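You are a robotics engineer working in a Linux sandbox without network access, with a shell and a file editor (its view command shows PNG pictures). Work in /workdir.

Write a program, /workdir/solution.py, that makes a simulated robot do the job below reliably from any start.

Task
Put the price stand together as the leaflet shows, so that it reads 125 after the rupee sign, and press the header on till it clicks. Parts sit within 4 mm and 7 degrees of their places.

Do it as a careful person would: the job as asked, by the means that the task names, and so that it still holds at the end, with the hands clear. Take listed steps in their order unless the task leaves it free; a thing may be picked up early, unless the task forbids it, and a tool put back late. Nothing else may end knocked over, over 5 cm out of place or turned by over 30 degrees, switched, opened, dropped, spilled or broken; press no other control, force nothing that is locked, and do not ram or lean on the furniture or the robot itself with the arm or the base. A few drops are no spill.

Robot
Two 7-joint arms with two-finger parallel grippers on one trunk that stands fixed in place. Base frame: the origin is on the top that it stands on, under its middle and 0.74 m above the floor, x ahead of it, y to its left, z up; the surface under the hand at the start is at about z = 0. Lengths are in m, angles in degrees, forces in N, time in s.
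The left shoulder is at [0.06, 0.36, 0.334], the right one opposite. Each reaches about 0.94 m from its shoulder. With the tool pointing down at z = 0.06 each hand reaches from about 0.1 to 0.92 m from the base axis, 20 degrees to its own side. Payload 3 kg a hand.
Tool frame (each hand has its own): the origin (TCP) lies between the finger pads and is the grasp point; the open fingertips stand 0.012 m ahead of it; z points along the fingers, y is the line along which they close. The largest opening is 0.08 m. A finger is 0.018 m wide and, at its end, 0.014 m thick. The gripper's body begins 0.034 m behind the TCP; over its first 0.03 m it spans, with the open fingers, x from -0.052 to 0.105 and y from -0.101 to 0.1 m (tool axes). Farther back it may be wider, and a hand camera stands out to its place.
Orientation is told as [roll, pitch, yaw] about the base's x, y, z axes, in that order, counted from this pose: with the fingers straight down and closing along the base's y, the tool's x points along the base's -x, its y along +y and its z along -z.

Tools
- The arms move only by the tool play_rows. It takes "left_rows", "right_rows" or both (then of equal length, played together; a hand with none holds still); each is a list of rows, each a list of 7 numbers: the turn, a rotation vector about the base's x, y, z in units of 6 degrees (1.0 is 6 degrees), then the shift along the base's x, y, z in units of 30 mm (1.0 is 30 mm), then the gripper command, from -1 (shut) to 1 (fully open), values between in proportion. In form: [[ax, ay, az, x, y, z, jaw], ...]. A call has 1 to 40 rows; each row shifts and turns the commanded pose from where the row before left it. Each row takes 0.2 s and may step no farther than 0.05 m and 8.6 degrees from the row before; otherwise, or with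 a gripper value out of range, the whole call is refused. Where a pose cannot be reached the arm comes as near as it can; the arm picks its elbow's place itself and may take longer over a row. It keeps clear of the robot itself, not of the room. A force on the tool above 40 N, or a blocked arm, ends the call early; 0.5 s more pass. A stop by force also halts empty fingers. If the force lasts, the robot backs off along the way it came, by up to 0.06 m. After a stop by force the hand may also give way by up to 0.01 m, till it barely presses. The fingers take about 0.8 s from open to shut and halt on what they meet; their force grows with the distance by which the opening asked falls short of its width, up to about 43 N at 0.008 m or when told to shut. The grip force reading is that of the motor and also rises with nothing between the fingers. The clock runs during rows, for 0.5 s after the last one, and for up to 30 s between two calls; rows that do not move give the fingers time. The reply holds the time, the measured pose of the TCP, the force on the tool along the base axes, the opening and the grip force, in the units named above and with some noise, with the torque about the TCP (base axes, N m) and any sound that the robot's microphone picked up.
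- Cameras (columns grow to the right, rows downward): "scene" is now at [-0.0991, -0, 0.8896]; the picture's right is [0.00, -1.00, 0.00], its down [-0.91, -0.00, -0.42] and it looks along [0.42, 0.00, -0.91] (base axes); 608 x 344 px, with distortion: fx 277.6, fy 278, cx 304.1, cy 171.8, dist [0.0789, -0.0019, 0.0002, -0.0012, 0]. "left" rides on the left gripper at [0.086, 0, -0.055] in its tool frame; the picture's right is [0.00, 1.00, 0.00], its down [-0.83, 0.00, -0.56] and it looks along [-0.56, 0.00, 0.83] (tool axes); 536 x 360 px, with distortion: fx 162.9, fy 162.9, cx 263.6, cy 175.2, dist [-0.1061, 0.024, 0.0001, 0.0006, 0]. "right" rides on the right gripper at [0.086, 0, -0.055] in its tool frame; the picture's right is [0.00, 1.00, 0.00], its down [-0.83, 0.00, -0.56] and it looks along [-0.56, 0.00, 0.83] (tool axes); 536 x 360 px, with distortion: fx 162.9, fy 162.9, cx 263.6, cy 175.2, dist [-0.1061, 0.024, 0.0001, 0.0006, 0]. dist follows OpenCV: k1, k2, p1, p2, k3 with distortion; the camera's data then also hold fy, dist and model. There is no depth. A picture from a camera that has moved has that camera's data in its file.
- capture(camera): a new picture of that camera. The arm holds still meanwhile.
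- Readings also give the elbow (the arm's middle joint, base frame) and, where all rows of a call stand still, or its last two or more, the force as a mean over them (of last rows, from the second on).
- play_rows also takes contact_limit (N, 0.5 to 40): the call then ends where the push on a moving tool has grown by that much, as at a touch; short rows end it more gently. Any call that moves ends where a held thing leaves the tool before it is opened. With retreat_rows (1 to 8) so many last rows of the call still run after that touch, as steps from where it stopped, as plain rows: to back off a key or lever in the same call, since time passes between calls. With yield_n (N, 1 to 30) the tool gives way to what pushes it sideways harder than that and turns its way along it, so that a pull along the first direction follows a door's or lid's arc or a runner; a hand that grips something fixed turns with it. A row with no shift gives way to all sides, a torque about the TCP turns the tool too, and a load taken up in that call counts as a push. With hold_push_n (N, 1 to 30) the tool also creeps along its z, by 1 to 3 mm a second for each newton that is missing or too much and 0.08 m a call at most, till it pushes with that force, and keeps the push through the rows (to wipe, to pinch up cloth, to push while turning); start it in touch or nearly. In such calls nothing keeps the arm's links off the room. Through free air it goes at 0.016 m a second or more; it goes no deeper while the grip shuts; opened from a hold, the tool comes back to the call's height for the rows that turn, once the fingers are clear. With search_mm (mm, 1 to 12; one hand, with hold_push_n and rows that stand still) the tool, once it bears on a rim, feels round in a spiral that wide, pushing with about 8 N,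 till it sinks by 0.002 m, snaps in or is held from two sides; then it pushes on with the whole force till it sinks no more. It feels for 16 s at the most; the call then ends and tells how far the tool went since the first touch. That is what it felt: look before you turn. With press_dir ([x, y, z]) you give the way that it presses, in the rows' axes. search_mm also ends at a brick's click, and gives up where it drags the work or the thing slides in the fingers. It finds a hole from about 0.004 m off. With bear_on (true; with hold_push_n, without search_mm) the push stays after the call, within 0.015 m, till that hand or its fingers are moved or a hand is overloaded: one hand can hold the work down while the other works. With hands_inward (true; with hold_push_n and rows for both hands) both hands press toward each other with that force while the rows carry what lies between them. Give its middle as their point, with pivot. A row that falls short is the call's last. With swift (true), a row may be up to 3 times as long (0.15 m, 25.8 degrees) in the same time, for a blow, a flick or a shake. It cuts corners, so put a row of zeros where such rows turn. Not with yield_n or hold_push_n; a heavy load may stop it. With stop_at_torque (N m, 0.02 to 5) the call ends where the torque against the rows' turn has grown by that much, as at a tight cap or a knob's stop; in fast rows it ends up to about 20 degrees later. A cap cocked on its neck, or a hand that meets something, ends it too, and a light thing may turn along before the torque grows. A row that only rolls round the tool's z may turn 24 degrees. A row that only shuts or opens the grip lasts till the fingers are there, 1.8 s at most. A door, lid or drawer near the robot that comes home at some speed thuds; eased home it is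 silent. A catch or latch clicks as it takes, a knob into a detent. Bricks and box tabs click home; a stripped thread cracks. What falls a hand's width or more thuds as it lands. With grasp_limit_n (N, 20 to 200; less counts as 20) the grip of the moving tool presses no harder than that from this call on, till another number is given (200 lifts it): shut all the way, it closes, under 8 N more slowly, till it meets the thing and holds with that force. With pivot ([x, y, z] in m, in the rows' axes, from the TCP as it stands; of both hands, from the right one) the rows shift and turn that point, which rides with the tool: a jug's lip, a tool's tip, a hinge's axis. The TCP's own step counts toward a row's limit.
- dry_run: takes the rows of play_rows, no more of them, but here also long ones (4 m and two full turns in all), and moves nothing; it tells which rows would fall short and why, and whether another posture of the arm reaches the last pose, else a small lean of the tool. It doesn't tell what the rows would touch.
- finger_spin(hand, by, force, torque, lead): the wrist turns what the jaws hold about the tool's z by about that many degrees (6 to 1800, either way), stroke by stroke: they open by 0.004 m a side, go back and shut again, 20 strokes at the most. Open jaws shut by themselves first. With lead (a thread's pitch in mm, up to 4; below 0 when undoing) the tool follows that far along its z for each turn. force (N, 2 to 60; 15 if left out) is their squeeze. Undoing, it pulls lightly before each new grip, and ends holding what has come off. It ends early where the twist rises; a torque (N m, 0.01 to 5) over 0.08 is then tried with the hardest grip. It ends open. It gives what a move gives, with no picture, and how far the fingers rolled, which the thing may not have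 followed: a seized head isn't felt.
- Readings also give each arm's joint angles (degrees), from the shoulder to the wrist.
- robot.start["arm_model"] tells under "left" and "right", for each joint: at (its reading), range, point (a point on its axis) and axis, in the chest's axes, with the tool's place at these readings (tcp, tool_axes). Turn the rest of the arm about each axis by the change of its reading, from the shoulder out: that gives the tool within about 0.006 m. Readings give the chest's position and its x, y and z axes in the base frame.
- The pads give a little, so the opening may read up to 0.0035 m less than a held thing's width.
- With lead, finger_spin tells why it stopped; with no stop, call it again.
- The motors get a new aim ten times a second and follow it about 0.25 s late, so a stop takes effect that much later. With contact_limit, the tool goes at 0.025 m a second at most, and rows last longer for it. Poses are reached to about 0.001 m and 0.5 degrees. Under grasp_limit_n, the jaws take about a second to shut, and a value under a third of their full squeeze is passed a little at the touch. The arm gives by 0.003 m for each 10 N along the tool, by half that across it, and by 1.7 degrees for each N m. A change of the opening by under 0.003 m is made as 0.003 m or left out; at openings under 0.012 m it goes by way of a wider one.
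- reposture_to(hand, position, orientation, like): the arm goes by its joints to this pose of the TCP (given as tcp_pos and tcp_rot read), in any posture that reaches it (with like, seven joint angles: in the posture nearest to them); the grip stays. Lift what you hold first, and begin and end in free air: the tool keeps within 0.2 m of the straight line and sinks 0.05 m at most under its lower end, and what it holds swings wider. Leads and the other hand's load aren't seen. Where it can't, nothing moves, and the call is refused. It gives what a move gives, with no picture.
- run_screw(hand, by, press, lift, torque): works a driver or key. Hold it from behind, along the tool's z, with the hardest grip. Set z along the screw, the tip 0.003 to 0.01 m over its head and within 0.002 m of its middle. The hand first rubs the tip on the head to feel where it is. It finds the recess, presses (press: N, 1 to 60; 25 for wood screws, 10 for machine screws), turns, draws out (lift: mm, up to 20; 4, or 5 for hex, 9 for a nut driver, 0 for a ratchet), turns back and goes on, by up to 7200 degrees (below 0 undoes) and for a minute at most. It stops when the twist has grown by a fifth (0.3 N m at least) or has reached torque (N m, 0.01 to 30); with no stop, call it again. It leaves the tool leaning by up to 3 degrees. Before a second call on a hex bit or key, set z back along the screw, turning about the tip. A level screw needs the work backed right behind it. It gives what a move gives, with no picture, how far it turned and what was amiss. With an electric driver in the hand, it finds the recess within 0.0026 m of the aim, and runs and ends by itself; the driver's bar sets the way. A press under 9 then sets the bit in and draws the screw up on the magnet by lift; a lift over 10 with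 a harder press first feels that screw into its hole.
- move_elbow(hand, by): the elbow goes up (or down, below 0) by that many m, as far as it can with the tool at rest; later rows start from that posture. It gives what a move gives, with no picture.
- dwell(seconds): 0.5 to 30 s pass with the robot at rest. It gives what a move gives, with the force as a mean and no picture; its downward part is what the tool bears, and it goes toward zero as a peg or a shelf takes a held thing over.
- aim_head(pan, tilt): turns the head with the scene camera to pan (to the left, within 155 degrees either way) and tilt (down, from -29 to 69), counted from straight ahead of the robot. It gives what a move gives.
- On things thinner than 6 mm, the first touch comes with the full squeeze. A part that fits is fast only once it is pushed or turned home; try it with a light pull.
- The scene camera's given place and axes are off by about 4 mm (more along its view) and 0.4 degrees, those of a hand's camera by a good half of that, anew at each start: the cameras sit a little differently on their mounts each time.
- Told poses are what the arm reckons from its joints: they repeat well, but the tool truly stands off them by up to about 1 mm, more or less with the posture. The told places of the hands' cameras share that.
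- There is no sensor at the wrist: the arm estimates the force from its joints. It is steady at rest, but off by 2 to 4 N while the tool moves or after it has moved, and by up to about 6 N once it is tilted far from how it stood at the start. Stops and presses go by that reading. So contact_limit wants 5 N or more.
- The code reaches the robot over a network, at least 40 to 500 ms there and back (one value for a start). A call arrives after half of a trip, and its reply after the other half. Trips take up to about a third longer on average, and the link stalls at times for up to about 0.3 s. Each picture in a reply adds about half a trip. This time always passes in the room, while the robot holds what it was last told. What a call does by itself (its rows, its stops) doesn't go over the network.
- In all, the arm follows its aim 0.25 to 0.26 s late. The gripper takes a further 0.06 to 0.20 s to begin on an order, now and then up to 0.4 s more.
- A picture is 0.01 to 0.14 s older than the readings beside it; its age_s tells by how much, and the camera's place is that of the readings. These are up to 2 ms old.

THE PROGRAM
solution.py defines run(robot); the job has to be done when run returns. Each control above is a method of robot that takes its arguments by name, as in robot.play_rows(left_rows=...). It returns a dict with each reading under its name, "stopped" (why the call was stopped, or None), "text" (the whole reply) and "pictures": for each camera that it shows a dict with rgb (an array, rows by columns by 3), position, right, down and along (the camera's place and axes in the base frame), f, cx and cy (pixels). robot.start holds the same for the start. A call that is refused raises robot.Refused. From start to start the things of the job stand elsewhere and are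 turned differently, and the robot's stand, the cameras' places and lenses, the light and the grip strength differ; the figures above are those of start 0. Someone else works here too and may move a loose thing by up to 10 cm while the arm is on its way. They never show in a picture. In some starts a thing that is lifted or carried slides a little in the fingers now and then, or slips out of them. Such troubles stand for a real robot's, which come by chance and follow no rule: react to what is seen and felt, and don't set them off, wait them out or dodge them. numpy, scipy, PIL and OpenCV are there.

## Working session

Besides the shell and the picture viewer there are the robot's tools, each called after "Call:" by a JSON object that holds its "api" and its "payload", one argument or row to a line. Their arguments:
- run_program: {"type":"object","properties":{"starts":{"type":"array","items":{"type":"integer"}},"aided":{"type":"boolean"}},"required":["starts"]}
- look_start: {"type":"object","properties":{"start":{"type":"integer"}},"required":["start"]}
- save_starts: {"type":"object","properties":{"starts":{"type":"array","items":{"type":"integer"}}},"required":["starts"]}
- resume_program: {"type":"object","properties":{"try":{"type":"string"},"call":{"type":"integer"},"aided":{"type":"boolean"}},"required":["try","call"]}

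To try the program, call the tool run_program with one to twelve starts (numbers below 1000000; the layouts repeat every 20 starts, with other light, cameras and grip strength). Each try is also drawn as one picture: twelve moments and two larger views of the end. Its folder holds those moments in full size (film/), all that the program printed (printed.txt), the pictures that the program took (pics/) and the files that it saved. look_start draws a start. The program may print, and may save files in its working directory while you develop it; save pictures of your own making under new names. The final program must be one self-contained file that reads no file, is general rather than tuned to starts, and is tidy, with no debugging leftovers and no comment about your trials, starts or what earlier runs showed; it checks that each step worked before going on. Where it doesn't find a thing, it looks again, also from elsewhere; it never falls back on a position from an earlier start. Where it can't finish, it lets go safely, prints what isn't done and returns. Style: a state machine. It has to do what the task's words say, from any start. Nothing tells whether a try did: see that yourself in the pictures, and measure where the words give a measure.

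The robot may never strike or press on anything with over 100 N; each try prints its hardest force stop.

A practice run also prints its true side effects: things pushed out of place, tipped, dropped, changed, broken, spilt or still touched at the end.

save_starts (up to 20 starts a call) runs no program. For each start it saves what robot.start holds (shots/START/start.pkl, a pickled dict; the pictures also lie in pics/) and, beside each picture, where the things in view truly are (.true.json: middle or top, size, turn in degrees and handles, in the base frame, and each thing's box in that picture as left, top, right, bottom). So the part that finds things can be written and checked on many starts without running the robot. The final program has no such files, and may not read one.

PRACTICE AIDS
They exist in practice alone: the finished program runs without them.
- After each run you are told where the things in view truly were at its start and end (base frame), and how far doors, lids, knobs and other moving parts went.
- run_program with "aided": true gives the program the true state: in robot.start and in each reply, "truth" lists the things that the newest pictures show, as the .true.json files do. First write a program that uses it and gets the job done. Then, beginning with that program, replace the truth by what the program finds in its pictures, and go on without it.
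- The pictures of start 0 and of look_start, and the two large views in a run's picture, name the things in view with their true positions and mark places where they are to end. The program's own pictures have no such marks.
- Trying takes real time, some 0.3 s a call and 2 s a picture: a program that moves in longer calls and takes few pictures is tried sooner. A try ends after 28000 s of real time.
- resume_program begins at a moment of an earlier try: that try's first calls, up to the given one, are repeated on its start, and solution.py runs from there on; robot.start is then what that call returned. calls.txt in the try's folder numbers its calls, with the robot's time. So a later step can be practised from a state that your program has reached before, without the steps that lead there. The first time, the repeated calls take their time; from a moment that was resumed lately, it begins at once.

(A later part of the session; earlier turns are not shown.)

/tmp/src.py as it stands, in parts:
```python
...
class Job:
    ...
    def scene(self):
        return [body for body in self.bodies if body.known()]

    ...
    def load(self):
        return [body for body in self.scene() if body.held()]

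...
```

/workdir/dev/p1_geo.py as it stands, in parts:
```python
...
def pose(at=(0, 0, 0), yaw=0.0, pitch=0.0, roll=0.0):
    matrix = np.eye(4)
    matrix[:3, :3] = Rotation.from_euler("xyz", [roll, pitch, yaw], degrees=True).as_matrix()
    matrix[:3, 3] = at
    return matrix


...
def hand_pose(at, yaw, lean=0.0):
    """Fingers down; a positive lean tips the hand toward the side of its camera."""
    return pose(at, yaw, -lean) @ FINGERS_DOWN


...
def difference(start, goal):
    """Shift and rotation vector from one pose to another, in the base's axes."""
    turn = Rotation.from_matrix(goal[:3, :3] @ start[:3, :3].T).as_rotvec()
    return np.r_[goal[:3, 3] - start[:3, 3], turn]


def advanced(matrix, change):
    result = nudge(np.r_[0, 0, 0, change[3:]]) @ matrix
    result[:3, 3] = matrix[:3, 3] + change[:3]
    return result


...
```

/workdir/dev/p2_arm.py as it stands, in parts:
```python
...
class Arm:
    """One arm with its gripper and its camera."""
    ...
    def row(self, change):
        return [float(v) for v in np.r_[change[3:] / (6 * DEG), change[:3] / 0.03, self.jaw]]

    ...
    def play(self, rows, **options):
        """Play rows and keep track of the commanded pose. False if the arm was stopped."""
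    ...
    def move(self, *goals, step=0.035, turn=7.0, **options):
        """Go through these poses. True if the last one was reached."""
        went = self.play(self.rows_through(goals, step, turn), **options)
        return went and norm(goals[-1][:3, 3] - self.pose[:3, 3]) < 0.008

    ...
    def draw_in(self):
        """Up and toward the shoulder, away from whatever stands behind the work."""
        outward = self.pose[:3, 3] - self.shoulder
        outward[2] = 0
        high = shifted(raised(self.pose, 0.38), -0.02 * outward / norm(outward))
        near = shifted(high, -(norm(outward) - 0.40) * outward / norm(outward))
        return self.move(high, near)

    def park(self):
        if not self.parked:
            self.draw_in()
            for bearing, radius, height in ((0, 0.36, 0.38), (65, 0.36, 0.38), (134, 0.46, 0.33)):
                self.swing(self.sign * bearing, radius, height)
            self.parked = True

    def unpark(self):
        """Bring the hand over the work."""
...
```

View /workdir/start0/pics/000_scene.png

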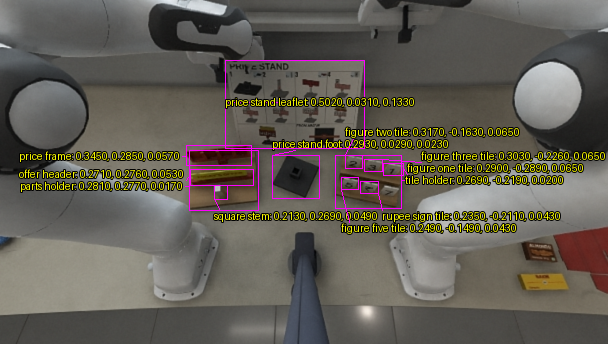

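```bash
cd /workdir && grep -v 'joints allow a turn about the tool.s z of: \[[-0-9., ]*\]$' runs/010_start21/log.txt | sed 's/[a-z]* joints allow a turn about the tool.s z of: \[[-0-9., ]*\] |//' | cut -c1-230 | awk '$1>=186' ; cat runs/011_start21/printed.txt | head -80
```

```text
189  229.2   track True 2 tile h s0.97  T[-1.8 -0.4 -0. ]/0.2/t0 ; rupee s0.92 [-0.1  0.1  0.  -0.2  0.1 -0.1] T[-2.8 -0.5  0.5]/0.1/t0
190  231.2   grip 0.025 0.025 F [ 0.3 -0.7  1.2]
194  235.9   settle [ 0.26 -0.37 -0.03 -0.08 -0.26 -0.27] F [0.8 0.  1. ]
195  237.0   grip 0 0.0042 F [-0.2  0.3  1.6]
196  238.7 CARRY ['rupee'] l  h=-73.0 F=[ 0.1 -0.9 -1.1] w=4.2 
199  243.9   track True 1 foot s0.92  T[-3.7  0.1 -0.8]/-0.3/t0 ; rupee s0.82 [-0.1 -0.4  0.6  0.3 -0.   0.1] T[-0.7 -0.6  0.2]/0.1/t0 ; frame s0.85 [-0.2 -0.   0.1 -0.2  0.3  0.3] T[-3.5  0.3 -3.4]/0.3/t0
199  243.9 ALIGN ['rupee'] l  h=131.0 F=[-0.6 -1.   1.3] w=4.2 
201  245.4   track True 1 foot s0.92  T[-3.5 -0.3 -0.4]/-0.3/t0 ; rupee s0.89 [-0.1 -0.5  0.2  0.4  0.   0. ] T[-0.5 -0.4  0.3]/0.1/t0 ; frame s0.86 [ 0.1  0.   0.3 -0.2 -0.3  0.3] T[-3.4  0.  -2.7]/0.5/t0
203  247.0   track True 2 foot s0.96  T[-3.3 -0.1 -0.2]/-0.4/t0 ; rupee s0.94 [-0.1 -0.3  0.3  0.4 -0.   0. ] T[-1.4  0.2  0.4]/0.1/t1 ; frame s0.90 [-0.1  0.3  0.9  0.   0.1  0.3] T[-2.5  0.5 -1.2]/0.2/t0
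205  248.4   track True 3 foot s0.97  T[-3.5 -0.2 -0.4]/-0.5/t0 ; rupee s0.96 [-0.1 -0.2  0.4  0.3 -0.   0. ] T[-0.3 -0.2  0.2]/-0.4/t1 ; frame s0.92 [-0.1  0.4  1.1  0.   0.2  0.3] T[-2.3  0.8 -0.9]/0.2/t0
205  248.4 INSERT ['rupee'] l  h=57.6 F=[-0.8  0.2  0.9] w=4.2 ('mount', array([ 0.96, -1.28, -3.23, -0.21, -0.16,  0.33]))
207  251.0   settle [ 0.07 -0.23 -0.03  0.17  0.07  0.05] F [ 0.7 -2.1  1.6]
210  253.8   settle [0.19 0.07 0.17 0.17 0.07 0.05] F [ 0.2 -0.5  1. ]
211  260.1    !! play_rows {'contact_limit': 6} STOP  stopped in row 28 (left hand): the force on the tool changed by as much as was asked; the commanded pose now lies on the row's line, as far along as the tool got
211  260.1 PRESS ['rupee'] l  h=0.5 F=[ 0.7 -0.3  3.6] w=4.2 
211  260.1 RELEASE ['rupee'] l  h=0.5 F=[ 0.7 -0.3  3.6] w=4.2 
212  261.2   grip 0.021 0.0212 F [ 0.3 -0.3  3.1]
217  265.6   track True 2 foot s0.95  T[-3.2  0.2  0.3]/-0.5/t0 ; rupee s0.77 [-0.2 -0.2  0.4 -0.2 -0.1 -0.9] T[-1.3  1.4  0.4]/-0.3/t1 ; frame s0.91 [-0.1  0.   1.4 -0.8  0.1  0.7] T[-1.6  0.8  0.2]/-0.5/t1
217  265.6 NEXT_PART ['rupee'] l  
217  265.6 CHOOSE ['1'] l  
219  267.6   plan left 18 (0, 'cost 0.39', 'off', np.float64(0.0), 'yaw', -90, 'lean', 0, 0, 0)
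219  267.6 PICK ['1'] l  
221  271.0   track True 1 tile h s0.93  T[-2.8 -0.9 -1.1]/-0.2/t0 ; 1 s0.78 [ 0.1 -0.  -0.   0.   0.1 -0.1] T[-3.2 -0.7 -0.5]/-0.3/t0
225  274.4   track True 2 tile h s0.95  T[-1.8  0.2 -0.3]/-0.1/t0 ; 1 s0.87 [ 0.2  0.   0.  -0.1  0.1 -0.2] T[-2.1  0.6  0.4]/-0.4/t0
226  276.3   grip 0.025 0.025 F [0.2 0.2 0.6]
230  281.2   settle [ 0.36  0.73  0.29 -0.15  0.3  -0.11] F [ 0.8 -1.   0.7]
231  282.7   grip 0 0.0042 F [ 0.9 -1.   0.7]
232  284.6 CARRY ['1'] l  h=-56.0 F=[ 0.  -0.3  0. ] w=4.2 
235  290.0   track True 1 foot s0.90  T[-2.1  1.3 -0.2]/-0.4/t0 ; 1 s0.85 [-0.  -0.4  0.6  0.3 -0.   0. ] T[ 0.2 -0.2  0.6]/0.4/t1 ; frame s0.84 [ 0.   0.1  0.1 -0.1 -0.   0.5] T[-1.6  0.7 -2.8]/-0.5/t1
235  290.0 ALIGN ['1'] l  h=130.6 F=[ 0.3 -2.2  2.9] w=4.2 
237  291.6   track True 1 foot s0.91  T[-2.   1.   0.4]/-0.4/t0 ; 1 s0.89 [-0.  -0.2  0.6  0.3  0.   0. ] T[0.5 0.6 1.1]/0.4/t1 ; frame s0.93 [-0.2 -0.1  0.4 -0.5  0.2  0.5] T[-1.5  0.8 -1.7]/-0.4/t1
239  293.1   track True 2 foot s0.95  T[-2.2  0.7 -0.1]/-0.4/t0 ; 1 s0.94 [-0.  -0.2  0.5  0.3  0.   0. ] T[-0.3  0.9  0.3]/0.5/t1 ; frame s0.94 [-0.2 -0.2  0.9 -0.8  0.3  0.6] T[-1.4  0.6 -1.2]/-0.4/t1
241  294.7   track True 3 foot s0.96  T[-2.2  0.7 -0.4]/-0.5/t0 ; 1 s0.95 [-0.  -0.2  0.4  0.3  0.   0. ] T[-0.5  0.9 -0.4]/0.4/t1 ; frame s0.90 [-0.2 -0.2  1.  -0.8  0.3  0.6] T[-1.3  0.6 -1.1]/-0.4/t1
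241  294.7 INSERT ['1'] l  h=77.3 F=[-0.2  0.3  1.1] w=4.2 ('mount', array([ 0.91, -1.64, -3.09, -0.2 , -0.1 ,  0.31]))
243  297.6   settle [ 0.63 -0.45  0.54 -0.21  0.04 -0.22] F [-0.5 -0.1  2.6]
248  302.0   settle [ 0.38  0.18 -0.16  0.15  0.25 -0.24] F [0.7 0.  2.2]
249  308.4    !! play_rows {'contact_limit': 6} STOP  stopped in row 29 (left hand): the force on the tool changed by as much as was asked; the commanded pose now lies on the row's line, as far along as the tool got
249  308.4 PRESS ['1'] l  h=1.8 F=[0.4 0.3 1.7] w=4.2 
250  311.6    !! play_rows {'contact_limit': 25} STOP  stopped in row 12 (left hand): the force on the tool changed by as much as was asked; the commanded pose now lies on the row's line, as far along as the tool got
250  311.6 RELEASE ['1'] l  h=1.8 F=[ 1.5 -1.3  5.5] w=4.2 
251  313.0   grip 0.021 0.0212 F [ 0.8 -1.   1.3]
256  317.9   track True 2 foot s0.88  T[-1.6  1.   0.7]/-0.4/t0 ; 1 s0.81 [-0.2 -0.2  0.4 -0.2 -0.3 -0.5] T[-0.6  1.7  0.2]/-0.5/t2 ; frame s0.95 [ 0.  -0.4  0.9 -1.3  0.   0.2] T[-1.3  1.1 -0.3]/0.0/t2
256  317.9 NEXT_PART ['1'] l  
256  317.9 CHOOSE ['2'] l  
258  319.9   plan left 15 (0, 'cost 0.30', 'off', np.float64(0.0), 'yaw', -90, 'lean', 0, 0, 0)
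258  319.9 PICK ['2'] l  
260  322.5   track True 1 tile h s0.93  T[-2.9 -0.7 -0.6]/-0.3/t0 ; 2 s0.78 [ 0.2 -0.  -0.   0.   0.2  0. ] T[-1.9 -0.8 -0.1]/-0.3/t0
264  325.9   track True 2 tile h s0.96  T[-2.1  0.2 -0.3]/-0.2/t0 ; 2 s0.94 [ 0.1  0.1 -0.  -0.2  0.2 -0.1] T[-1.4  0.6 -0. ]/-0.3/t0
265  328.0   grip 0.025 0.0254 F [-0.1 -0.4  1.3]
269  332.7   settle [-0.64 -0.38  0.02 -0.31 -0.27 -0.19] F [-0.4 -1.   2. ]
270  334.0   grip 0 0.0042 F [ 0.1 -1.2  1.9]
271  335.9 CARRY ['2'] l  h=-54.5 F=[-0.1 -0.1 -0.1] w=4.2 
274  340.1   track True 1 foot s0.92  T[-1.7  1.3 -0.3]/-0.6/t0 ; 2 s0.89 [ 0.  -0.4  0.4  0.4 -0.1 -0. ] T[ 0.1  0.7 -0.1]/0.1/t1 ; frame s0.82 [-0.   0.3  0.1  0.   0.1  0.4] T[-1.6  1.1 -2.8]/0.1/t2
274  340.1 ALIGN ['2'] l  h=128.6 F=[ 0.6 -1.2  0.9] w=4.2 
276  341.6   track True 1 foot s0.92  T[-1.1  1.4  0.3]/-0.5/t0 ; 2 s0.89 [-0.  -0.5  0.3  0.3  0.   0. ] T[ 0.1 -0.2 -0.3]/0.1/t0 ; frame s0.93 [-0.1  0.2  0.4 -0.2  0.   0.3] T[-1.2  1.7 -1.7]/0.0/t2
278  343.2   track True 2 foot s0.96  T[-1.4  1.3 -0. ]/-0.4/t0 ; 2 s0.94 [ 0.  -0.5  0.2  0.4  0.   0. ] T[-0.4  0.6 -0.4]/0.2/t0 ; frame s0.94 [-0.1 -0.3  1.  -1.1  0.2  0.2] T[-1.3  1.3 -0.9]/-0.0/t2
280  344.8   track True 3 foot s0.97  T[-1.4  1.2 -0.3]/-0.4/t0 ; 2 s0.96 [-0.  -0.4  0.2  0.4 -0.   0. ] T[ 0.   0.2 -0.2]/0.2/t1 ; frame s0.95 [-0.1 -0.2  1.2 -1.   0.1  0.2] T[-1.2  1.3 -0.8]/0.0/t2
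280  344.8 INSERT ['2'] l  h=76.8 F=[-0.3  1.4  0.3] w=4.2 ('mount', array([ 0.87, -2.07, -3.18, -0.18, -0.08,  0.3 ]))
282  347.7   settle [-0.86  0.2  -0.14 -0.09 -0.24  0.1 ] F [ 0.5 -0.6  1.2]
287  352.1   settle [-0.2   0.65 -0.15  0.13  0.11 -0.22] F [ 0.2 -1.5  1.7]
288  354.2    !! play_rows {'contact_limit': 6} STOP  stopped in row 7 (left hand): the force on the tool changed by as much as was asked; the commanded pose now lies on the row's line, as far along as the tool got
289  355.1 ALIGN ['2'] l  h=62.0 F=[-0.4 -0.7  0.7] w=4.2 
291  356.0   track True 1 foot s0.89  T[-0.8  1.9  0.6]/-0.4/t0 ; 2 s0.89 [-0.  -0.3  0.2  0.3  0.   0. ] T[ 0.1 -0.  -0.4]/0.3/t2 ; frame s0.91 [-0.1 -0.4  0.5 -1.2 -0.  -0.1] T[-1.1  1.2 -1.1]/-0.5/t2
293  357.6   track True 2 foot s0.94  T[-1.   1.8  0. ]/-0.5/t0 ; 2 s0.94 [-0.  -0.3  0.1  0.4  0.1  0. ] T[ 0.2  0.9 -0.8]/-0.2/t2 ; frame s0.94 [-0.1 -0.4  1.  -1.4  0.1 -0. ] T[-1.   1.  -0.9]/-0.5/t2
295  359.2   track True 3 foot s0.97  T[-1.1  1.5 -0.3]/-0.4/t0 ; 2 s0.95 [-0.  -0.2  0.1  0.4  0.   0. ] T[ 0.4  0.8 -0.6]/-0.2/t2 ; frame s0.93 [-0.1 -0.3  1.2 -1.3  0.1 -0. ] T[-0.9  1.  -0.7]/-0.5/t2
295  359.2 INSERT ['2'] l  h=78.3 F=[0.3 0.4 1.2] w=4.2 ('mount', array([ 0.83, -2.26, -3.2 , -0.2 , -0.05,  0.28]))
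297  362.0   settle [-0.58 -0.19 -0.4  -0.18  0.1   0.18] F [ 1.2 -0.2  1. ]
302  366.4   settle [-0.6  -0.33  0.7   0.1  -0.33  0.28] F [ 0.  -1.4  1. ]
303  373.0    !! play_rows {'contact_limit': 6} STOP  stopped in row 29 (left hand): the force on the tool changed by as much as was asked; the commanded pose now lies on the row's line, as far along as the tool got
303  373.0 PRESS ['2'] l  h=0.2 F=[ 0.7 -0.2  3.3] w=4.2 
303  373.0 RELEASE ['2'] l  h=0.2 F=[ 0.7 -0.2  3.3] w=4.2 
304  374.2   grip 0.021 0.0212 F [1.1 0.  2. ]
309  378.9   track True 2 foot s0.91  T[-0.7  1.7  0.8]/-0.4/t0 ; 2 s0.81 [-0.3  0.4  0.5 -0.3 -0.2 -0.2] T[-0.4  1.2 -1. ]/-0.7/t1 ; frame s0.89 [ 0.  -0.7  0.4 -1.3  0.  -0.1] T[-0.5  1.7 -1.1]/-0.5/t1
309  378.9 NEXT_PART ['2'] l  
309  378.9 CHOOSE ['5'] l  
311  381.0   plan left 9 (0, 'cost 0.30', 'off', np.float64(0.0), 'yaw', -90, 'lean', 0, 0, 0)
311  381.0 PICK ['5'] l  
313  383.4   track True 1 tile h s0.89  T[-1.4  0.2 -0.6]/0.0/t0 ; 5 s0.76 [ 0.1 -0.   0.   0.   0.1 -0.2] T[-1.9 -0.1 -0.1]/-0.1/t0
317  386.9   track True 2 tile h s0.97  T[-0.9  1.3 -0.5]/-0.0/t0 ; 5 s0.94 [ 0.2  0.   0.  -0.1 -0.  -0.1] T[-1.3  1.2 -0.2]/-0.1/t0
318  388.8   grip 0.025 0.0252 F [-0.4 -0.3  2.2]
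322  393.5   settle [-0.49 -0.31 -0.65 -0.15 -0.08 -0.23] F [ 0.7 -0.8  3.5]
323  394.8   grip 0 0.0044 F [ 0.5 -0.6  3.4]
324  396.5 CARRY ['5'] l  h=-76.1 F=[ 0.5 -0.1  1.1] w=4.4 
327  400.7   track True 1 foot s0.94  T[-1.8  1.1 -1.3]/-0.5/t0 ; 5 s0.89 [ 0.1 -0.5  0.5  0.4 -0.5 -0.1] T[ 0.  1. -0.]/0.3/t1 ; frame s0.79 [-0.   0.   0.3 -0.4  0.1  0.1] T[-0.8  2.  -3.6]/-0.3/t1
327  400.7 ALIGN ['5'] l  h=131.3 F=[ 0.6 -3.   1.4] w=4.4 
329  402.3   track True 1 foot s0.95  T[-1.4  1.3 -0.8]/-0.4/t0 ; 5 s0.87 [ 0.1 -0.4  0.5  0.4 -0.5 -0. ] T[0.5 0.8 0.1]/0.6/t1 ; frame s0.90 [-0.  -0.3  0.6 -1.  -0.  -0. ] T[-0.7  2.1 -2.4]/-0.5/t1
331  403.9   track True 2 foot s0.97  T[-1.3  1.5 -1.2]/-0.4/t0 ; 5 s0.94 [-0.  -0.5  0.4  0.6 -0.7  0. ] T[0.5 1.7 0.2]/-0.4/t2 ; frame s0.90 [-0.  -0.3  1.2 -0.9  0.1 -0. ] T[-0.3  2.3 -1.5]/-0.5/t1
333  405.6   track True 3 foot s0.98  T[-1.4  1.6 -1.4]/-0.5/t0 ; 5 s0.96 [-0.1 -0.4  0.5  0.6 -0.8  0. ] T[ 0.2  0.9 -0.1]/-0.4/t2 ; frame s0.91 [-0.1 -0.3  1.4 -0.9  0.2 -0. ] T[-0.3  2.4 -1.5]/-0.5/t1
333  405.6 INSERT ['5'] l  h=78.5 F=[-1.2 -0.2  0.5] w=4.4 ('mount', array([ 0.81, -2.53, -3.53, -0.16, -0.13,  0.26]))
335  408.6   settle [-0.56  0.06 -0.41  0.19  0.2   0.1 ] F [0.8 0.3 3.1]
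340  413.0   settle [ 0.19 -0.11 -0.31 -0.31  0.    0.12] F [ 0.4 -0.4  1.5]
341  419.7    !! play_rows {'contact_limit': 6} STOP  stopped in row 29 (left hand): the force on the tool changed by as much as was asked; the commanded pose now lies on the row's line, as far along as the tool got
341  419.7 PRESS ['5'] l  h=0.3 F=[ 0.9 -0.4  2.9] w=4.4 
341  419.7 RELEASE ['5'] l  h=0.3 F=[ 0.9 -0.4  2.9] w=4.4 
342  420.9   grip 0.021 0.0214 F [ 0.9 -0.4  1.9]
347  425.6   track True 2 foot s0.96  T[-1.3  1.6 -0.6]/-0.5/t0 ; 5 s0.78 [ 0.1 -0.2  0.4 -0.1 -0.4  0.4] T[-0.4  2.3 -0.6]/-0.5/t0 ; frame s0.91 [ 0.   0.1  0.9 -0.2  0.1 -0.7] T[-0.4  2.  -1.6]/0.1/t0
347  425.6 NEXT_PART ['5'] l  
347  425.6 CHOOSE ['header'] l  
348  427.6 SWAP_ARMS ['header'] l  
355  446.2 SURVEY ['header'] r  
361  453.7   track True 3 foot s0.96  T[-0.3  1.2  0.2]/-0.4/t0 ; parts  s0.96  T[ 0.   1.3 -7.9]/0.2/t0 ; header s0.94 [-0.2  0.  -0.   0.   0.   0.2] T[-0.1  1.3  0.1]/0.4/t0 ; frame s0.95 [-0.   0.   0.8  0.1  0.1 -0.6] T[-0.4 
361  453.7 CHOOSE ['header'] r  
362  453.7   plan right 11 (0, 'cost 0.41', 'off', np.float64(0.0), 'yaw', 90, 'lean', 0, 0, 0)
362  453.7 PICK ['header'] r  
364  457.3   track True 1 parts  s0.96  T[-0.   1.6 -7.9]/0.3/t0 ; header s0.95 [-0.2 -0.1  0.   0.  -0.1 -0.1] T[-0.2  1.6  0.1]/0.1/t0
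368  460.7   track True 2 parts  s0.97  T[-0.4  1.1 -7.7]/0.2/t0 ; header s0.94 [-0.  -0.4 -0.1  0.1 -0.  -0.1] T[-0.3  0.6  0.1]/0.2/t0
369  462.6   grip 0.024 0.0239 F [-1.5 -1.6 -2.4]
373  467.3   settle [ 0.74  0.44 -0.08  0.19  0.15 -0.06] F [-2.3 -0.4  0. ]
374  468.5   grip 0 0.004 F [-0.7 -0.6 -0.6]
375  470.1 CARRY ['header'] r  h=-113.5 F=[-2.4 -1.  -2.7] w=4.0 
378  475.9   track True 1 foot s0.90  T[ 0.4  0.7 -0.5]/-0.3/t0 ; header s0.83 [-0.2 -0.3 -0.  -0.5 -0.   0. ] T[-0.   0.7 -0.2]/0.5/t0 ; frame s0.50 [ 0.1  0.   0.   0.   0.  -1.2] T[ 0.8  0.2 -3.3]/-0.7/t0
378  475.9 ALIGN ['header'] r  h=96.2 F=[-0.6 -1.3 -0.2] w=4.0 
380  477.5   track True 1 foot s0.91  T[-0.5 -0.5  0.7]/-0.3/t0 ; header s0.80 [-0.1 -0.4 -0.  -0.3 -0.  -0. ] T[ 0.   0.1 -0.1]/-0.3/t1 ; frame s0.54 [-0.1 -0.1  0.4 -0.4  0.4 -1.2] T[ 0.3 -0.7 -1.4]/-0.7/t0
382  479.1   track True 2 foot s0.91  T[-0.5 -0.1  1. ]/-0.4/t0 ; header s0.89 [-0.1 -0.6  0.1  0.1 -0.1 -0.1] T[-0.4  0.7  0.4]/0.1/t1 ; frame s0.83 [-0.2  0.1  0.8 -0.   0.3 -0.8] T[-0.   0.4 -0.2]/0.1/t0
384  481.0   track True 3 foot s0.96  T[-0.2  0.2  0.5]/-0.3/t0 ; header s0.91 [-0.1 -0.5  0.1  0.1 -0.1 -0.1] T[-0.1  0.2 -0.4]/0.1/t1 ; frame s0.87 [-0.2  0.1  1.  -0.1  0.3 -0.8] T[ 0.1  0.5 -0.3]/0.1/t0
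384  481.0 INSERT ['header'] r  h=27.9 F=[-3.2 -1.4 -2.8] w=4.0 ('mount', array([-3.13,  0.25,  5.47, -0.13,  0.08,  0.28]))
386  483.9   settle [-0.31  0.5  -0.06 -0.09 -0.08  0.03] F [ 1.1  0.6 -1.1]
390  487.5   settle [ 0.01  0.2  -0.06 -0.09 -0.08  0.03] F [ 0.5 -1.2 -3.4]
391  492.0    !! play_rows {'contact_limit': 6} STOP  stopped in row 19 (right hand): the force on the tool changed by as much as was asked; the commanded pose now lies on the row's line, as far along as the tool got
391  492.0 PRESS ['header'] r  h=1.8 F=[ 0.  -1.3 -0.4] w=4.0 
392  495.5    !! play_rows {'contact_limit': 25} STOP  heard: snap | stopped in row 14 (right hand): the force on the tool changed by as much as was asked; the commanded pose now lies on the row's line, as far along as the tool go
392  495.5 RELEASE ['header'] r  h=0.6 F=[-0.5 -3.   3.5] w=4.0 
393  496.6   grip 0.02 0.0199 F [-0.2  0.3 -1.1]
398  501.2   track True 2 foot s0.87  T[-0.1  0.4  1.1]/-0.2/t0 ; header s0.96 [ 0.1 -0.3  0.6 -0.  -0.1 -0.5] T[ 0.1  0.5 -0.2]/0.1/t0 ; frame s0.93 [-0.   0.4  0.5  0.5  0.  -0.6] T[ 0.5  1.  -0.8]/-0.4/t0
398  501.2 NEXT_PART ['header'] r  
398  501.2 CHOOSE [] r  
398  501.2 FINISH [] r  
399  503.0 END cpu 524
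diag
[[ 0.    0.    0.4   0.3  -0.5   0.3  -0.1   0.3 ]
 [-0.1  -0.1  -0.5  -0.1  -0.4  -0.2  -0.1  -0.5 ]
 [-1.3  -0.9  -0.9  -1.1  -1.3  -0.7  -1.1  -1.1 ]
 [-0.    0.28  0.35  0.35  0.28  0.28  0.28 -0.14]
 [-0.    0.15  0.22  0.22  0.15  0.15  0.15 -0.15]
 [-0.3   0.    0.    0.    0.    0.   -0.1  -0.3 ]]
vert
[[ 0.2   0.1   0.    0.3   0.1   0.4   0.2   0.  ]
 [-0.3  -0.7  -0.5  -0.5  -0.5  -0.2  -0.2   0.  ]
 [-0.6  -1.   -1.3  -1.   -1.   -1.   -1.   -0.7 ]
 [ 0.07  0.07  0.07  0.07  0.07  0.07  0.07  0.07]
 [-0.07 -0.07 -0.07 -0.07 -0.07 -0.07 -0.07 -0.07]
 [-0.2  -0.2  -0.2  -0.2  -0.2  -0.2  -0.2  -0.2 ]]
wait
[[ 0.   -0.1  -0.1  -0.1  -0.1 ]
 [ 0.    0.    0.    0.    0.  ]
 [-0.8  -0.8  -0.8  -0.8  -0.8 ]
 [ 0.07  0.07  0.07  0.07  0.07]
 [-0.07 -0.07 -0.07 -0.07 -0.07]
 [-0.2  -0.2  -0.2  -0.2  -0.2 ]]
xsteps
[[ 0.    0.    0.6   0.6   1.5   1.4   1.9   1.9   1.9   1.9   1.3   1.4   0.6   0.7   0.7  -0.4 ]
 [ 0.    0.   -0.3  -0.3   0.3   0.3  -1.   -0.9  -0.9  -0.9   0.1   0.   -0.2  -0.2  -0.2  -0.7 ]
 [-0.8  -0.8  -0.8  -0.7  -0.8  -0.8  -0.7  -0.7  -0.7  -0.7  -0.9  -0.9  -0.8  -0.9  -0.8  -0.9 ]
 [ 0.07  0.07  0.07  0.07  0.07  0.07  0.07  0.07  0.07  0.07  0.07  0.07  0.07  0.07  0.07  0.07]
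 [-0.07 -0.07 -0.07 -0.07 -0.07 -0.07 -0.07 -0.07 -0.07 -0.07 -0.07 -0.07 -0.07 -0.07 -0.07 -0.07]
 [-0.2  -0.2  -0.2  -0.2  -0.2  -0.2  -0.2  -0.2  -0.2  -0.2  -0.2  -0.2  -0.2  -0.2  -0.2  -0.2 ]]
down1
[[-0.3  -0.5  -0.2  -0.5  -0.4  -0.3  -0.3  -0.4  -0.3  -0.4  -0.4  -0.4  -0.3  -0.5 ]
 [-0.9  -0.8  -0.9  -0.7  -0.7  -0.8  -0.8  -0.8  -0.6  -0.7  -0.7  -0.6  -0.7  -0.9 ]
 [-1.2  -1.1  -1.1  -1.3  -1.3  -1.3  -0.2  -0.6  -0.6  -0.8  -0.7  -0.8  -0.9  -1.  ]
 [ 0.07  0.07  0.07  0.07  0.07  0.07  0.07  0.07  0.07  0.07  0.07  0.07  0.07  0.07]
 [-0.07 -0.07 -0.07 -0.07 -0.07 -0.07 -0.07 -0.07 -0.07 -0.07 -0.07 -0.07 -0.07 -0.07]
 [-0.2  -0.2  -0.2  -0.2  -0.2  -0.2  -0.2  -0.2  -0.2  -0.2  -0.2  -0.2  -0.2  -0.2 ]]
down3
[[-0.2  -0.2   0.   -0.3  -0.3  -0.1  -0.3  -0.2  -0.6  -0.4 ]
 [-0.6  -0.4  -0.2  -0.2   0.   -0.2  -0.1  -0.2  -0.2   0.1 ]
 [-1.   -1.3  -1.4  -1.4  -1.7  -1.8  -1.9  -2.   -2.5  -2.4 ]
 [ 0.07  0.07  0.07  0.07  0.07  0.07  0.07  0.07  0.07  0.07]
 [-0.07 -0.07 -0.07 -0.07 -0.07 -0.07 -0.07 -0.07 -0.07 -0.07]
 [-0.2  -0.2  -0.2  -0.2  -0.2  -0.2  -0.2  -0.2  -0.2  -0.2 ]]
down3 limit
[[-0.1   0.1  -0.4   0.   -0.1  -0.2  -0.3  -0.1  -0.2  -0.1 ]
 [-0.2  -0.3   0.    0.    0.   -0.1  -0.1   0.    0.   -0.1 ]
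 [-2.8  -3.   -3.4  -3.6  -3.5  -3.7  -3.8  -4.1  -4.4  -4.3 ]
 [ 0.07  0.07  0.07  0.07  0.07  0.07  0.07  0.07  0.07  0.07]
 [-0.07 -0.07 -0.07 -0.07 -0.07 -0.07 -0.07 -0.07 -0.07 -0.07]
 [-0.2  -0.2  -0.2  -0.2  -0.2  -0.2  -0.2  -0.2  -0.2  -0.2 ]]
vert fast
[[-0.2  -0.2  -0.3  -0.3  -0.4  -0.5  -0.4  -0.3 ]
 [ 0.1  -0.6  -0.3  -0.7  -0.5  -0.3  -0.2  -0.5 ]
 [-4.4  -4.8  -5.   -5.1  -5.1  -5.2  -5.1  -4.5 ]
 [ 0.07  0.07  0.07  0.07  0.07  0.07  0.07  0.07]
 [-0.07 -0.07 -0.07 -0.07 -0.07 -0.07 -0.07 -0.07]
 [-0.2  -0.2  -0.2  -0.2  -0.2  -0.2  -0.2  -0.2 ]]
```

View /workdir/runs/010_start21/film.png

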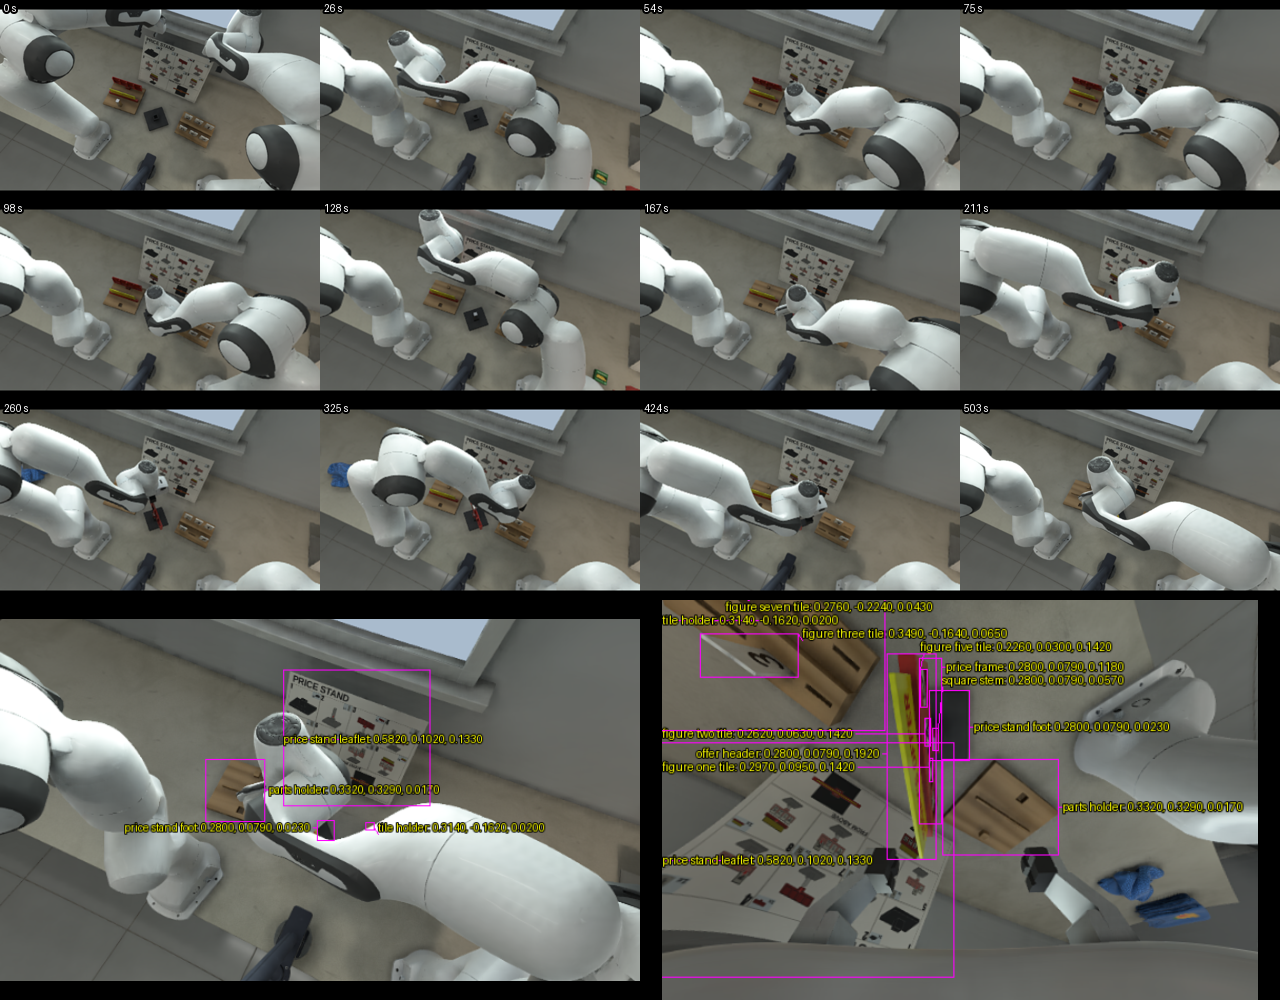

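```bash
cd /workdir && tail -50 runs/011_start21/solution.py; head -30 runs/011_start21/calls.txt | cut -c1-200; python - <<'E'
import json,glob
t=json.load(open(sorted(glob.glob('shots/0/pics/*scene.true.json')+glob.glob('shots/0/*scene.true.json'))[0]))
for x in (t['things'] if isinstance(t,dict) else t): print(x)
E
```

```text
        self.aim = self.pose.copy()
        return not self.stopped

    def draw_in(self):
        """Up and toward the shoulder, away from whatever stands behind the work."""
        outward = self.pose[:3, 3] - self.shoulder
        outward[2] = 0
        high = shifted(raised(self.pose, 0.38), -0.02 * outward / norm(outward))
        near = shifted(high, -(norm(outward) - 0.40) * outward / norm(outward))
        return self.move(high, near)

    def park(self):
        if not self.parked:
            self.draw_in()
            for bearing, radius, height in ((0, 0.36, 0.38), (65, 0.36, 0.38), (134, 0.46, 0.33)):
                self.swing(self.sign * bearing, radius, height)
            self.parked = True

    def unpark(self):
        """Bring the hand over the work."""
        for bearing in (65, 0) if self.parked else ():
            self.swing(self.sign * bearing, 0.36, 0.38)
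        self.swing(-self.sign * 55, 0.42, 0.36)
        self.parked = False


np.set_printoptions(precision=2,suppress=True,linewidth=200)
U=np.array([1e3,1e3,1e3,57.3,57.3,57.3])
def run(robot):
    a,l=Arm(robot,'right'),Arm(robot,'left'); a.draw_in(); l.park(); a.unpark()
    G=hand_pose((0.28,0.06,0.2),47); a.move(G)
    def e(): return difference(a.aim,a.pose)*U
    def show(n,L): L=np.array(L); print(n); print(L.T[:6])
    L=[]
    for k in range(8): a.move(advanced(G,np.array([2,-2,8,1,1,1])/U)); a.move(G,step=0.002); L.append(e())
    show('diag',L); L=[]
    for k in range(8): a.move(shifted(G,(0,0,.008))); a.move(G,step=0.002); L.append(e())
    show('vert',L); L=[]
    for k in range(5): a.play([a.row(np.zeros(6))]*3); L.append(e())
    show('wait',L); L=[]
    for k in range(16): a.move(shifted(a.aim,(0.0003*(1 if k<8 else -1),0,0))); L.append(difference(G,a.pose)*U)
    show('xsteps',L); L=[]
    for k in range(14): a.move(shifted(a.aim,(0,0,-.001))); L.append(e())
    show('down1',L); L=[]
    for k in range(10): a.move(shifted(a.aim,(0,0,-.003)),step=0.001); L.append(e())
    show('down3',L); L=[]
    for k in range(10): a.move(shifted(a.aim,(0,0,-.003)),step=0.001,contact_limit=6); L.append(e())
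    show('down3 limit',L); L=[]
    for k in range(8): a.move(shifted(a.aim,(0,0,.008))); a.move(shifted(a.aim,(0,0,-.008)),step=0.008); L.append(e())
    show('vert fast',L)
1 2.6 s play_rows
2 4.7 s play_rows
3 5.9 s reposture_to
4 8.6 s reposture_to
5 11.4 s reposture_to
6 13.3 s reposture_to
7 15.2 s play_rows
8 16.1 s play_rows
9 17.8 s play_rows
10 18.8 s play_rows
11 20.5 s play_rows
12 21.5 s play_rows
13 23.2 s play_rows
14 24.1 s play_rows
15 25.8 s play_rows
16 26.7 s play_rows
17 28.4 s play_rows
18 29.3 s play_rows
19 31.0 s play_rows
20 31.9 s play_rows
21 33.6 s play_rows
22 34.5 s play_rows
23 36.2 s play_rows
24 37.0 s play_rows
25 38.7 s play_rows
26 39.6 s play_rows
27 41.3 s play_rows
28 42.2 s play_rows
29 43.9 s play_rows
30 44.7 s play_rows
{'name': 'price stand foot', 'centre': [0.293, 0.029, 0.023], 'size': [0.125, 0.125, 0.046], 'yaw': -23.0, 'tilt': 0, 'foot_top_z': [0.0, 0.046], 'box': [272, 155, 319, 198]}
{'name': 'square stem', 'centre': [0.213, 0.269, 0.049], 'size': [0.02, 0.02, 0.085], 'yaw': -83.0, 'tilt': 0, 'foot_top_z': [0.006, 0.091], 'box': [214, 185, 227, 199]}
{'name': 'price frame', 'centre': [0.345, 0.285, 0.057], 'size': [0.198, 0.03, 0.078], 'yaw': -83.0, 'tilt': 0, 'foot_top_z': [0.018, 0.096], 'box': [186, 145, 251, 165]}
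{'name': 'rupee sign tile', 'centre': [0.235, -0.211, 0.043], 'size': [0.044, 0.005, 0.07], 'yaw': -102.0, 'tilt': 0, 'foot_top_z': [0.008, 0.078], 'box': [360, 181, 378, 193]}
{'name': 'figure one tile', 'centre': [0.29, -0.289, 0.065], 'size': [0.044, 0.005, 0.07], 'yaw': -102.0, 'tilt': 0, 'foot_top_z': [0.03, 0.1], 'box': [383, 163, 403, 175]}
{'name': 'figure two tile', 'centre': [0.317, -0.163, 0.065], 'size': [0.044, 0.005, 0.07], 'yaw': -102.0, 'tilt': 0, 'foot_top_z': [0.03, 0.1], 'box': [345, 155, 362, 168]}
{'name': 'figure five tile', 'centre': [0.249, -0.149, 0.043], 'size': [0.044, 0.005, 0.07], 'yaw': -102.0, 'tilt': 0, 'foot_top_z': [0.008, 0.078], 'box': [341, 177, 358, 189]}
{'name': 'offer header', 'centre': [0.271, 0.276, 0.053], 'size': [0.198, 0.014, 0.07], 'yaw': -83.0, 'tilt': 0, 'foot_top_z': [0.018, 0.088], 'box': [190, 169, 253, 185]}
{'name': 'price stand leaflet', 'centre': [0.502, 0.031, 0.133], 'size': [0.42, 0.193, 0.265], 'yaw': -90.0, 'tilt': 0, 'foot_top_z': [0.0, 0.265], 'box': [225, 60, 364, 148]}
{'name': 'parts holder', 'centre': [0.281, 0.277, 0.017], 'size': [0.22, 0.19, 0.033], 'yaw': -83.0, 'tilt': 0, 'foot_top_z': [0.0, 0.033], 'box': [189, 150, 258, 210]}
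{'name': 'figure three tile', 'centre': [0.303, -0.226, 0.065], 'size': [0.044, 0.005, 0.07], 'yaw': -102.0, 'tilt': 0, 'foot_top_z': [0.03, 0.1], 'box': [364, 159, 382, 171]}
{'name': 'tile holder', 'centre': [0.269, -0.219, 0.02], 'size': [0.2, 0.14, 0.039], 'yaw': -102.0, 'tilt': 0, 'foot_top_z': [0.0, 0.039], 'box': [335, 155, 401, 208]}
```

```bash
cd /workdir && cat dev/p1_geo.py dev/p2_arm.py > solution.py && cat >> solution.py <<'E'

import pickle
U=np.array([1e3,1e3,1e3,57.3,57.3,57.3])
def run(robot):
    a,l=Arm(robot,'right'),Arm(robot,'left'); a.draw_in(); l.park(); a.unpark()
    G=hand_pose((0.28,0.06,0.25),47); a.move(G); rng=np.random.default_rng(int(abs(l.told_mount[0,3])*1e7)+int(robot.start['left_tcp_pos'][0]*1e4)); L=[]
    for trial in range(14):
        a.move(advanced(G,np.r_[rng.normal(0,.01,2),.01,0,0,0])); a.move(G); a.aim=a.aim
        for k in range(12):
            d=np.r_[rng.normal(0,[0.15,0.4,0.8][trial%3],2),-2.5,0,0,0]/U
            if trial>=12: d[3:]=rng.normal(0,0.3,3)/57.3
            p=a.pose.copy(); a.play([a.row(d/2)]*2,contact_limit=6)
            L.append(np.r_[trial,k,d*U,difference(p,a.pose)*U,difference(a.aim,a.pose)*U])
    np.save('exp.npy',np.array(L))
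E
```

```text
(no output)
```

Call:
{"api": "run_program", "payload": {
  "starts": [21]
}}

```text
start 21: the program ran to its end; ended at 227 s after 203 calls; force stops 0; side effects: none; picture: runs/012_start21/film.png
truly, at the start (base frame, m): price stand foot middle [0.28, 0.079, 0.023], turned 134.0 degrees; square stem middle [0.264, 0.323, 0.049], turned -85.0 degrees; price frame middle [0.396, 0.335, 0.057], turned -85.0 degrees; rupee sign tile middle [0.281, -0.16, 0.043], turned -93.0 degrees; figure one tile middle [0.347, -0.228, 0.065], turned -93.0 degrees; figure two tile middle [0.354, -0.1, 0.065], turned -93.0 degrees; figure five tile middle [0.284, -0.097, 0.043], turned -93.0 degrees; offer header middle [0.322, 0.328, 0.053], turned -85.0 degrees; price stand leaflet middle [0.582, 0.102, 0.133], turned -91.0 degrees; figure three tile middle [0.35, -0.164, 0.065], turned -93.0 degrees; tile holder middle [0.315, -0.162, 0.02], turned -93.0 degrees; figure seven tile middle [0.277, -0.224, 0.043], turned -93.0 degrees; parts holder middle [0.332, 0.329, 0.017], turned -85.0 degrees
truly, at the end (base frame, m): price stand foot middle [0.28, 0.079, 0.023], turned 134.0 degrees; square stem middle [0.264, 0.323, 0.049], turned -85.0 degrees; price frame middle [0.396, 0.335, 0.057], turned -85.0 degrees; rupee sign tile middle [0.281, -0.16, 0.043], turned -93.0 degrees; figure one tile middle [0.347, -0.228, 0.065], turned -93.0 degrees; figure two tile middle [0.354, -0.1, 0.065], turned -93.0 degrees; figure five tile middle [0.284, -0.097, 0.043], turned -93.0 degrees; offer header middle [0.322, 0.328, 0.053], turned -85.0 degrees; figure three tile middle [0.35, -0.164, 0.065], turned -93.0 degrees; tile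 holder middle [0.315, -0.162, 0.02], turned -93.0 degrees; price stand leaflet middle [0.582, 0.102, 0.133], turned -91.0 degrees; parts holder middle [0.332, 0.329, 0.017], turned -85.0 degrees
```

```bash
cd /workdir && python - <<'E'
import numpy as np
np.set_printoptions(precision=2,suppress=True,linewidth=200)
L=np.load('runs/012_start21/exp.npy')
for t in (0,1,2,12,13):
    A=L[L[:,0]==t]; print('trial',t); print('cmd',A[:,2:4].T); print('got',A[:,8:11].T); print('err',A[:,14:17].T)
    if t>=12: print('cmdrot',A[:,5:8].T); print('gotrot',A[:,11:14].T)
for g in range(3):
    A=L[(L[:,0]%3==g)&(L[:,0]<12)&(L[:,1]>0)]
    c=A[:,2:4].ravel(); m=A[:,8:10].ravel(); k=c@m/(c@c); print(g,'gain',k,'res',(m-k*c).std(),'err std within trial',np.mean([L[L[:,0]==t][:,14:16].std(0) for t in range(g,12,3)],0), 'mean',[L[L[:,0]==t][:,14:16].mean(0) for t in range(g,12,3)])
E
```

```text
trial 0
cmd [[-0.26 -0.03 -0.07 -0.02  0.07  0.13  0.09  0.07  0.34  0.02 -0.07  0.03]
 [ 0.08 -0.17  0.08  0.21 -0.18  0.3   0.24  0.14  0.01 -0.33  0.24  0.08]]
got [[ 0.7 -1.   0.3  0.1 -0.3  0.2 -0.1 -0.1  0.4  0.5  0.  -0.1]
 [-0.1  0.   0.  -0.1  0.2 -0.1 -0.1  0.4  0.  -0.6  0.4  0.3]
 [-2.7 -2.8 -2.6 -2.7 -1.9 -3.4 -2.  -2.6 -2.7 -2.6 -2.8 -2.9]]
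err [[ 1.26  0.3   0.66  0.78  0.41  0.48  0.29  0.12  0.18  0.67  0.74  0.61]
 [-0.78 -0.61 -0.7  -1.01 -0.63 -1.03 -1.38 -1.11 -1.13 -1.39 -1.24 -1.02]
 [-0.4  -0.7  -0.8  -1.   -0.4  -1.3  -0.8  -0.9  -1.1  -1.2  -1.5  -1.9 ]]
trial 1
cmd [[ 0.38  0.24 -0.55  0.28  0.01 -0.4   0.58  0.73 -0.72 -0.33  0.38 -0.22]
 [ 0.72  0.63  0.69  0.17  0.34  0.15 -0.73  0.53  0.31  0.26 -0.21 -0.43]]
got [[ 0.9 -0.6  0.2  0.2 -0.1 -0.2  0.5  0.9 -1.2  0.   0.1 -0.1]
 [ 1.4  0.7  0.   0.1  0.7  0.  -0.6  0.8  0.6 -0.1  0.  -0.1]
 [-2.9 -2.  -2.4 -2.7 -2.9 -2.4 -2.7 -3.1 -1.8 -2.6 -3.4 -2.5]]
err [[ 0.82 -0.02  0.73  0.65  0.53  0.73  0.65  0.83  0.35  0.67  0.4   0.52]
 [-1.02 -0.95 -1.65 -1.72 -1.35 -1.5  -1.37 -1.1  -0.81 -1.17 -0.96 -0.63]
 [-2.1  -1.6  -1.5  -1.7  -2.1  -2.   -2.2  -2.8  -2.1  -2.2  -3.1  -3.1 ]]
trial 2
cmd [[-0.63  0.31  0.03  0.86 -0.68  0.24  1.85 -1.07  1.01  1.21  0.87 -0.27]
 [-1.21 -0.74 -0.99  0.16 -0.14  0.07  1.92 -0.96 -0.51 -0.06  0.96 -0.29]]
got [[-0.7  0.7  0.2  0.2 -0.8  1.1  1.1 -0.5  0.5  1.1  0.8  0.1]
 [-1.2 -0.8 -0.8  0.4 -0.2  0.3  1.7 -1.2 -0.8  0.4  0.6  0.2]
 [-2.5 -2.3 -2.7 -2.6 -2.8 -2.7 -2.8 -2.  -2.6 -2.3 -2.6 -3. ]]
err [[ 0.53  0.92  1.09  0.44  0.32  1.18  0.43  1.01  0.5   0.39  0.32  0.7 ]
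 [-1.19 -1.25 -1.06 -0.82 -0.88 -0.65 -0.87 -1.11 -1.4  -0.94 -1.3  -0.82]
 [-3.   -2.8  -3.   -3.1  -3.4  -3.6  -3.9  -3.4  -3.5  -3.3  -3.4  -3.9 ]]
trial 12
cmd [[ 0.12  0.09  0.17 -0.21 -0.22  0.09 -0.14 -0.23 -0.17 -0.01 -0.24 -0.2 ]
 [-0.14 -0.05 -0.13  0.25 -0.14  0.03  0.1   0.02  0.27  0.06 -0.05  0.25]]
got [[ 0.2 -0.2  0.1 -0.1 -0.1 -0.2  0.3 -0.6 -0.1  0.1 -0.1 -0.2]
 [-0.3 -0.1 -0.2  0.2  0.1 -0.3  0.  -0.2  0.   0.1  0.  -0.2]
 [-2.5 -2.3 -2.5 -2.8 -3.4 -2.4 -2.2 -2.3 -3.2 -2.  -2.5 -3.4]]
err [[-0.32 -0.61 -0.68 -0.57  0.   -0.29  0.15 -0.22 -0.15 -0.04  0.1   0.1 ]
 [ 0.64  0.59  0.51  0.46  0.   -0.33 -0.43 -0.65 -0.92 -0.87 -0.83 -1.28]
 [-7.   -6.8  -6.8  -7.1   0.    0.1   0.4   0.6  -0.1   0.4   0.4  -0.5 ]]
cmdrot [[-0.1   0.12  0.06 -0.19  0.25 -0.54  0.32  0.55 -0.24  0.31  0.02  0.09]
 [ 0.1  -0.35 -0.31 -0.03  0.59 -0.14  0.41  0.32  0.63 -0.35  0.5  -0.29]
 [-0.04 -0.35  0.3   0.64 -0.14 -0.37 -0.5   0.12 -0.34  0.23  0.12 -0.19]]
gotrot [[ 0.    0.23  0.   -0.49  0.32 -0.42  0.49  0.27 -0.23  0.15  0.34  0.15]
 [ 0.   -0.49 -0.   -0.23  0.65 -0.16  0.23  0.57  0.49 -0.42  0.65 -0.42]
 [ 0.   -0.5   0.5   0.5   0.   -0.5  -0.6   0.1  -0.    0.   -0.1   0.1 ]]
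trial 13
cmd [[-0.25 -0.07  0.39 -0.47 -0.29  0.07 -0.68 -0.12 -0.15  0.12 -0.43  0.47]
 [ 0.14 -0.54 -0.27 -0.07  0.47  0.92 -0.03 -0.05 -0.32 -0.07  0.28  0.57]]
got [[-0.8  0.5 -0.1  0.1 -0.9  0.1 -0.3 -1.2  0.7  0.   0.2 -0.3]
 [ 1.  -0.8 -0.9  0.5 -0.4  2.4 -0.1 -0.6 -0.2  0.2  0.   0.2]
 [-3.  -3.1 -2.4 -2.2 -2.5 -2.4 -2.9 -2.6 -2.8 -2.5 -2.5 -2.2]]
err [[-0.15  0.42 -0.07  0.51 -0.11 -0.08  0.31 -0.77  0.08 -0.03  0.6  -0.17]
 [-0.24 -0.5  -1.13 -0.56 -1.43  0.05 -0.02 -0.57 -0.45 -0.18 -0.46 -0.83]
 [-0.1  -0.7  -0.6  -0.3  -0.3  -0.2  -0.6  -0.7  -1.   -1.   -1.   -0.7 ]]
cmdrot [[-0.34  0.43 -0.61 -0.07  0.3  -0.51 -0.14 -0.08 -0.12 -0.29  0.71 -0.29]
 [ 0.26  0.23 -0.04  0.17  0.61  0.12  0.05  0.06  0.05  0.48 -0.33  0.28]
 [ 0.04  0.02  0.06  0.27  0.32  0.26 -0.68 -0.45 -0.21  0.32  0.11  0.68]]
gotrot [[ 0.    0.2  -0.41 -0.23  0.33 -0.48 -0.15  0.    0.07 -0.64  0.64 -0.16]
 [-0.14  0.5  -0.3   0.49  0.65 -0.23  0.28  0.    0.07  0.19 -0.19  0.42]
 [ 0.   -0.    0.    0.6  -0.11  0.51 -0.8  -0.5  -0.    0.01  0.49  0.39]]
0 gain 0.6110025696186842 res 0.3423651810332907 err std within trial [0.36 0.34] mean [array([ 0.54, -1.  ]), array([ 0.73, -0.81]), array([-0.13, -0.14]), array([-0.63,  0.03])]
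1 gain 0.9444216961519071 res 0.37560562517139257 err std within trial [0.3  0.27] mean [array([ 0.57, -1.19]), array([ 0.83, -0.71]), array([-0.66,  0.17]), array([-0.46,  0.11])]
2 gain 0.9489834532766724 res 0.3981376900602525 err std within trial [0.33 0.29] mean [array([ 0.65, -1.02]), array([ 0.92, -0.65]), array([-0.99, -0.  ]), array([-0.58,  0.54])]
```

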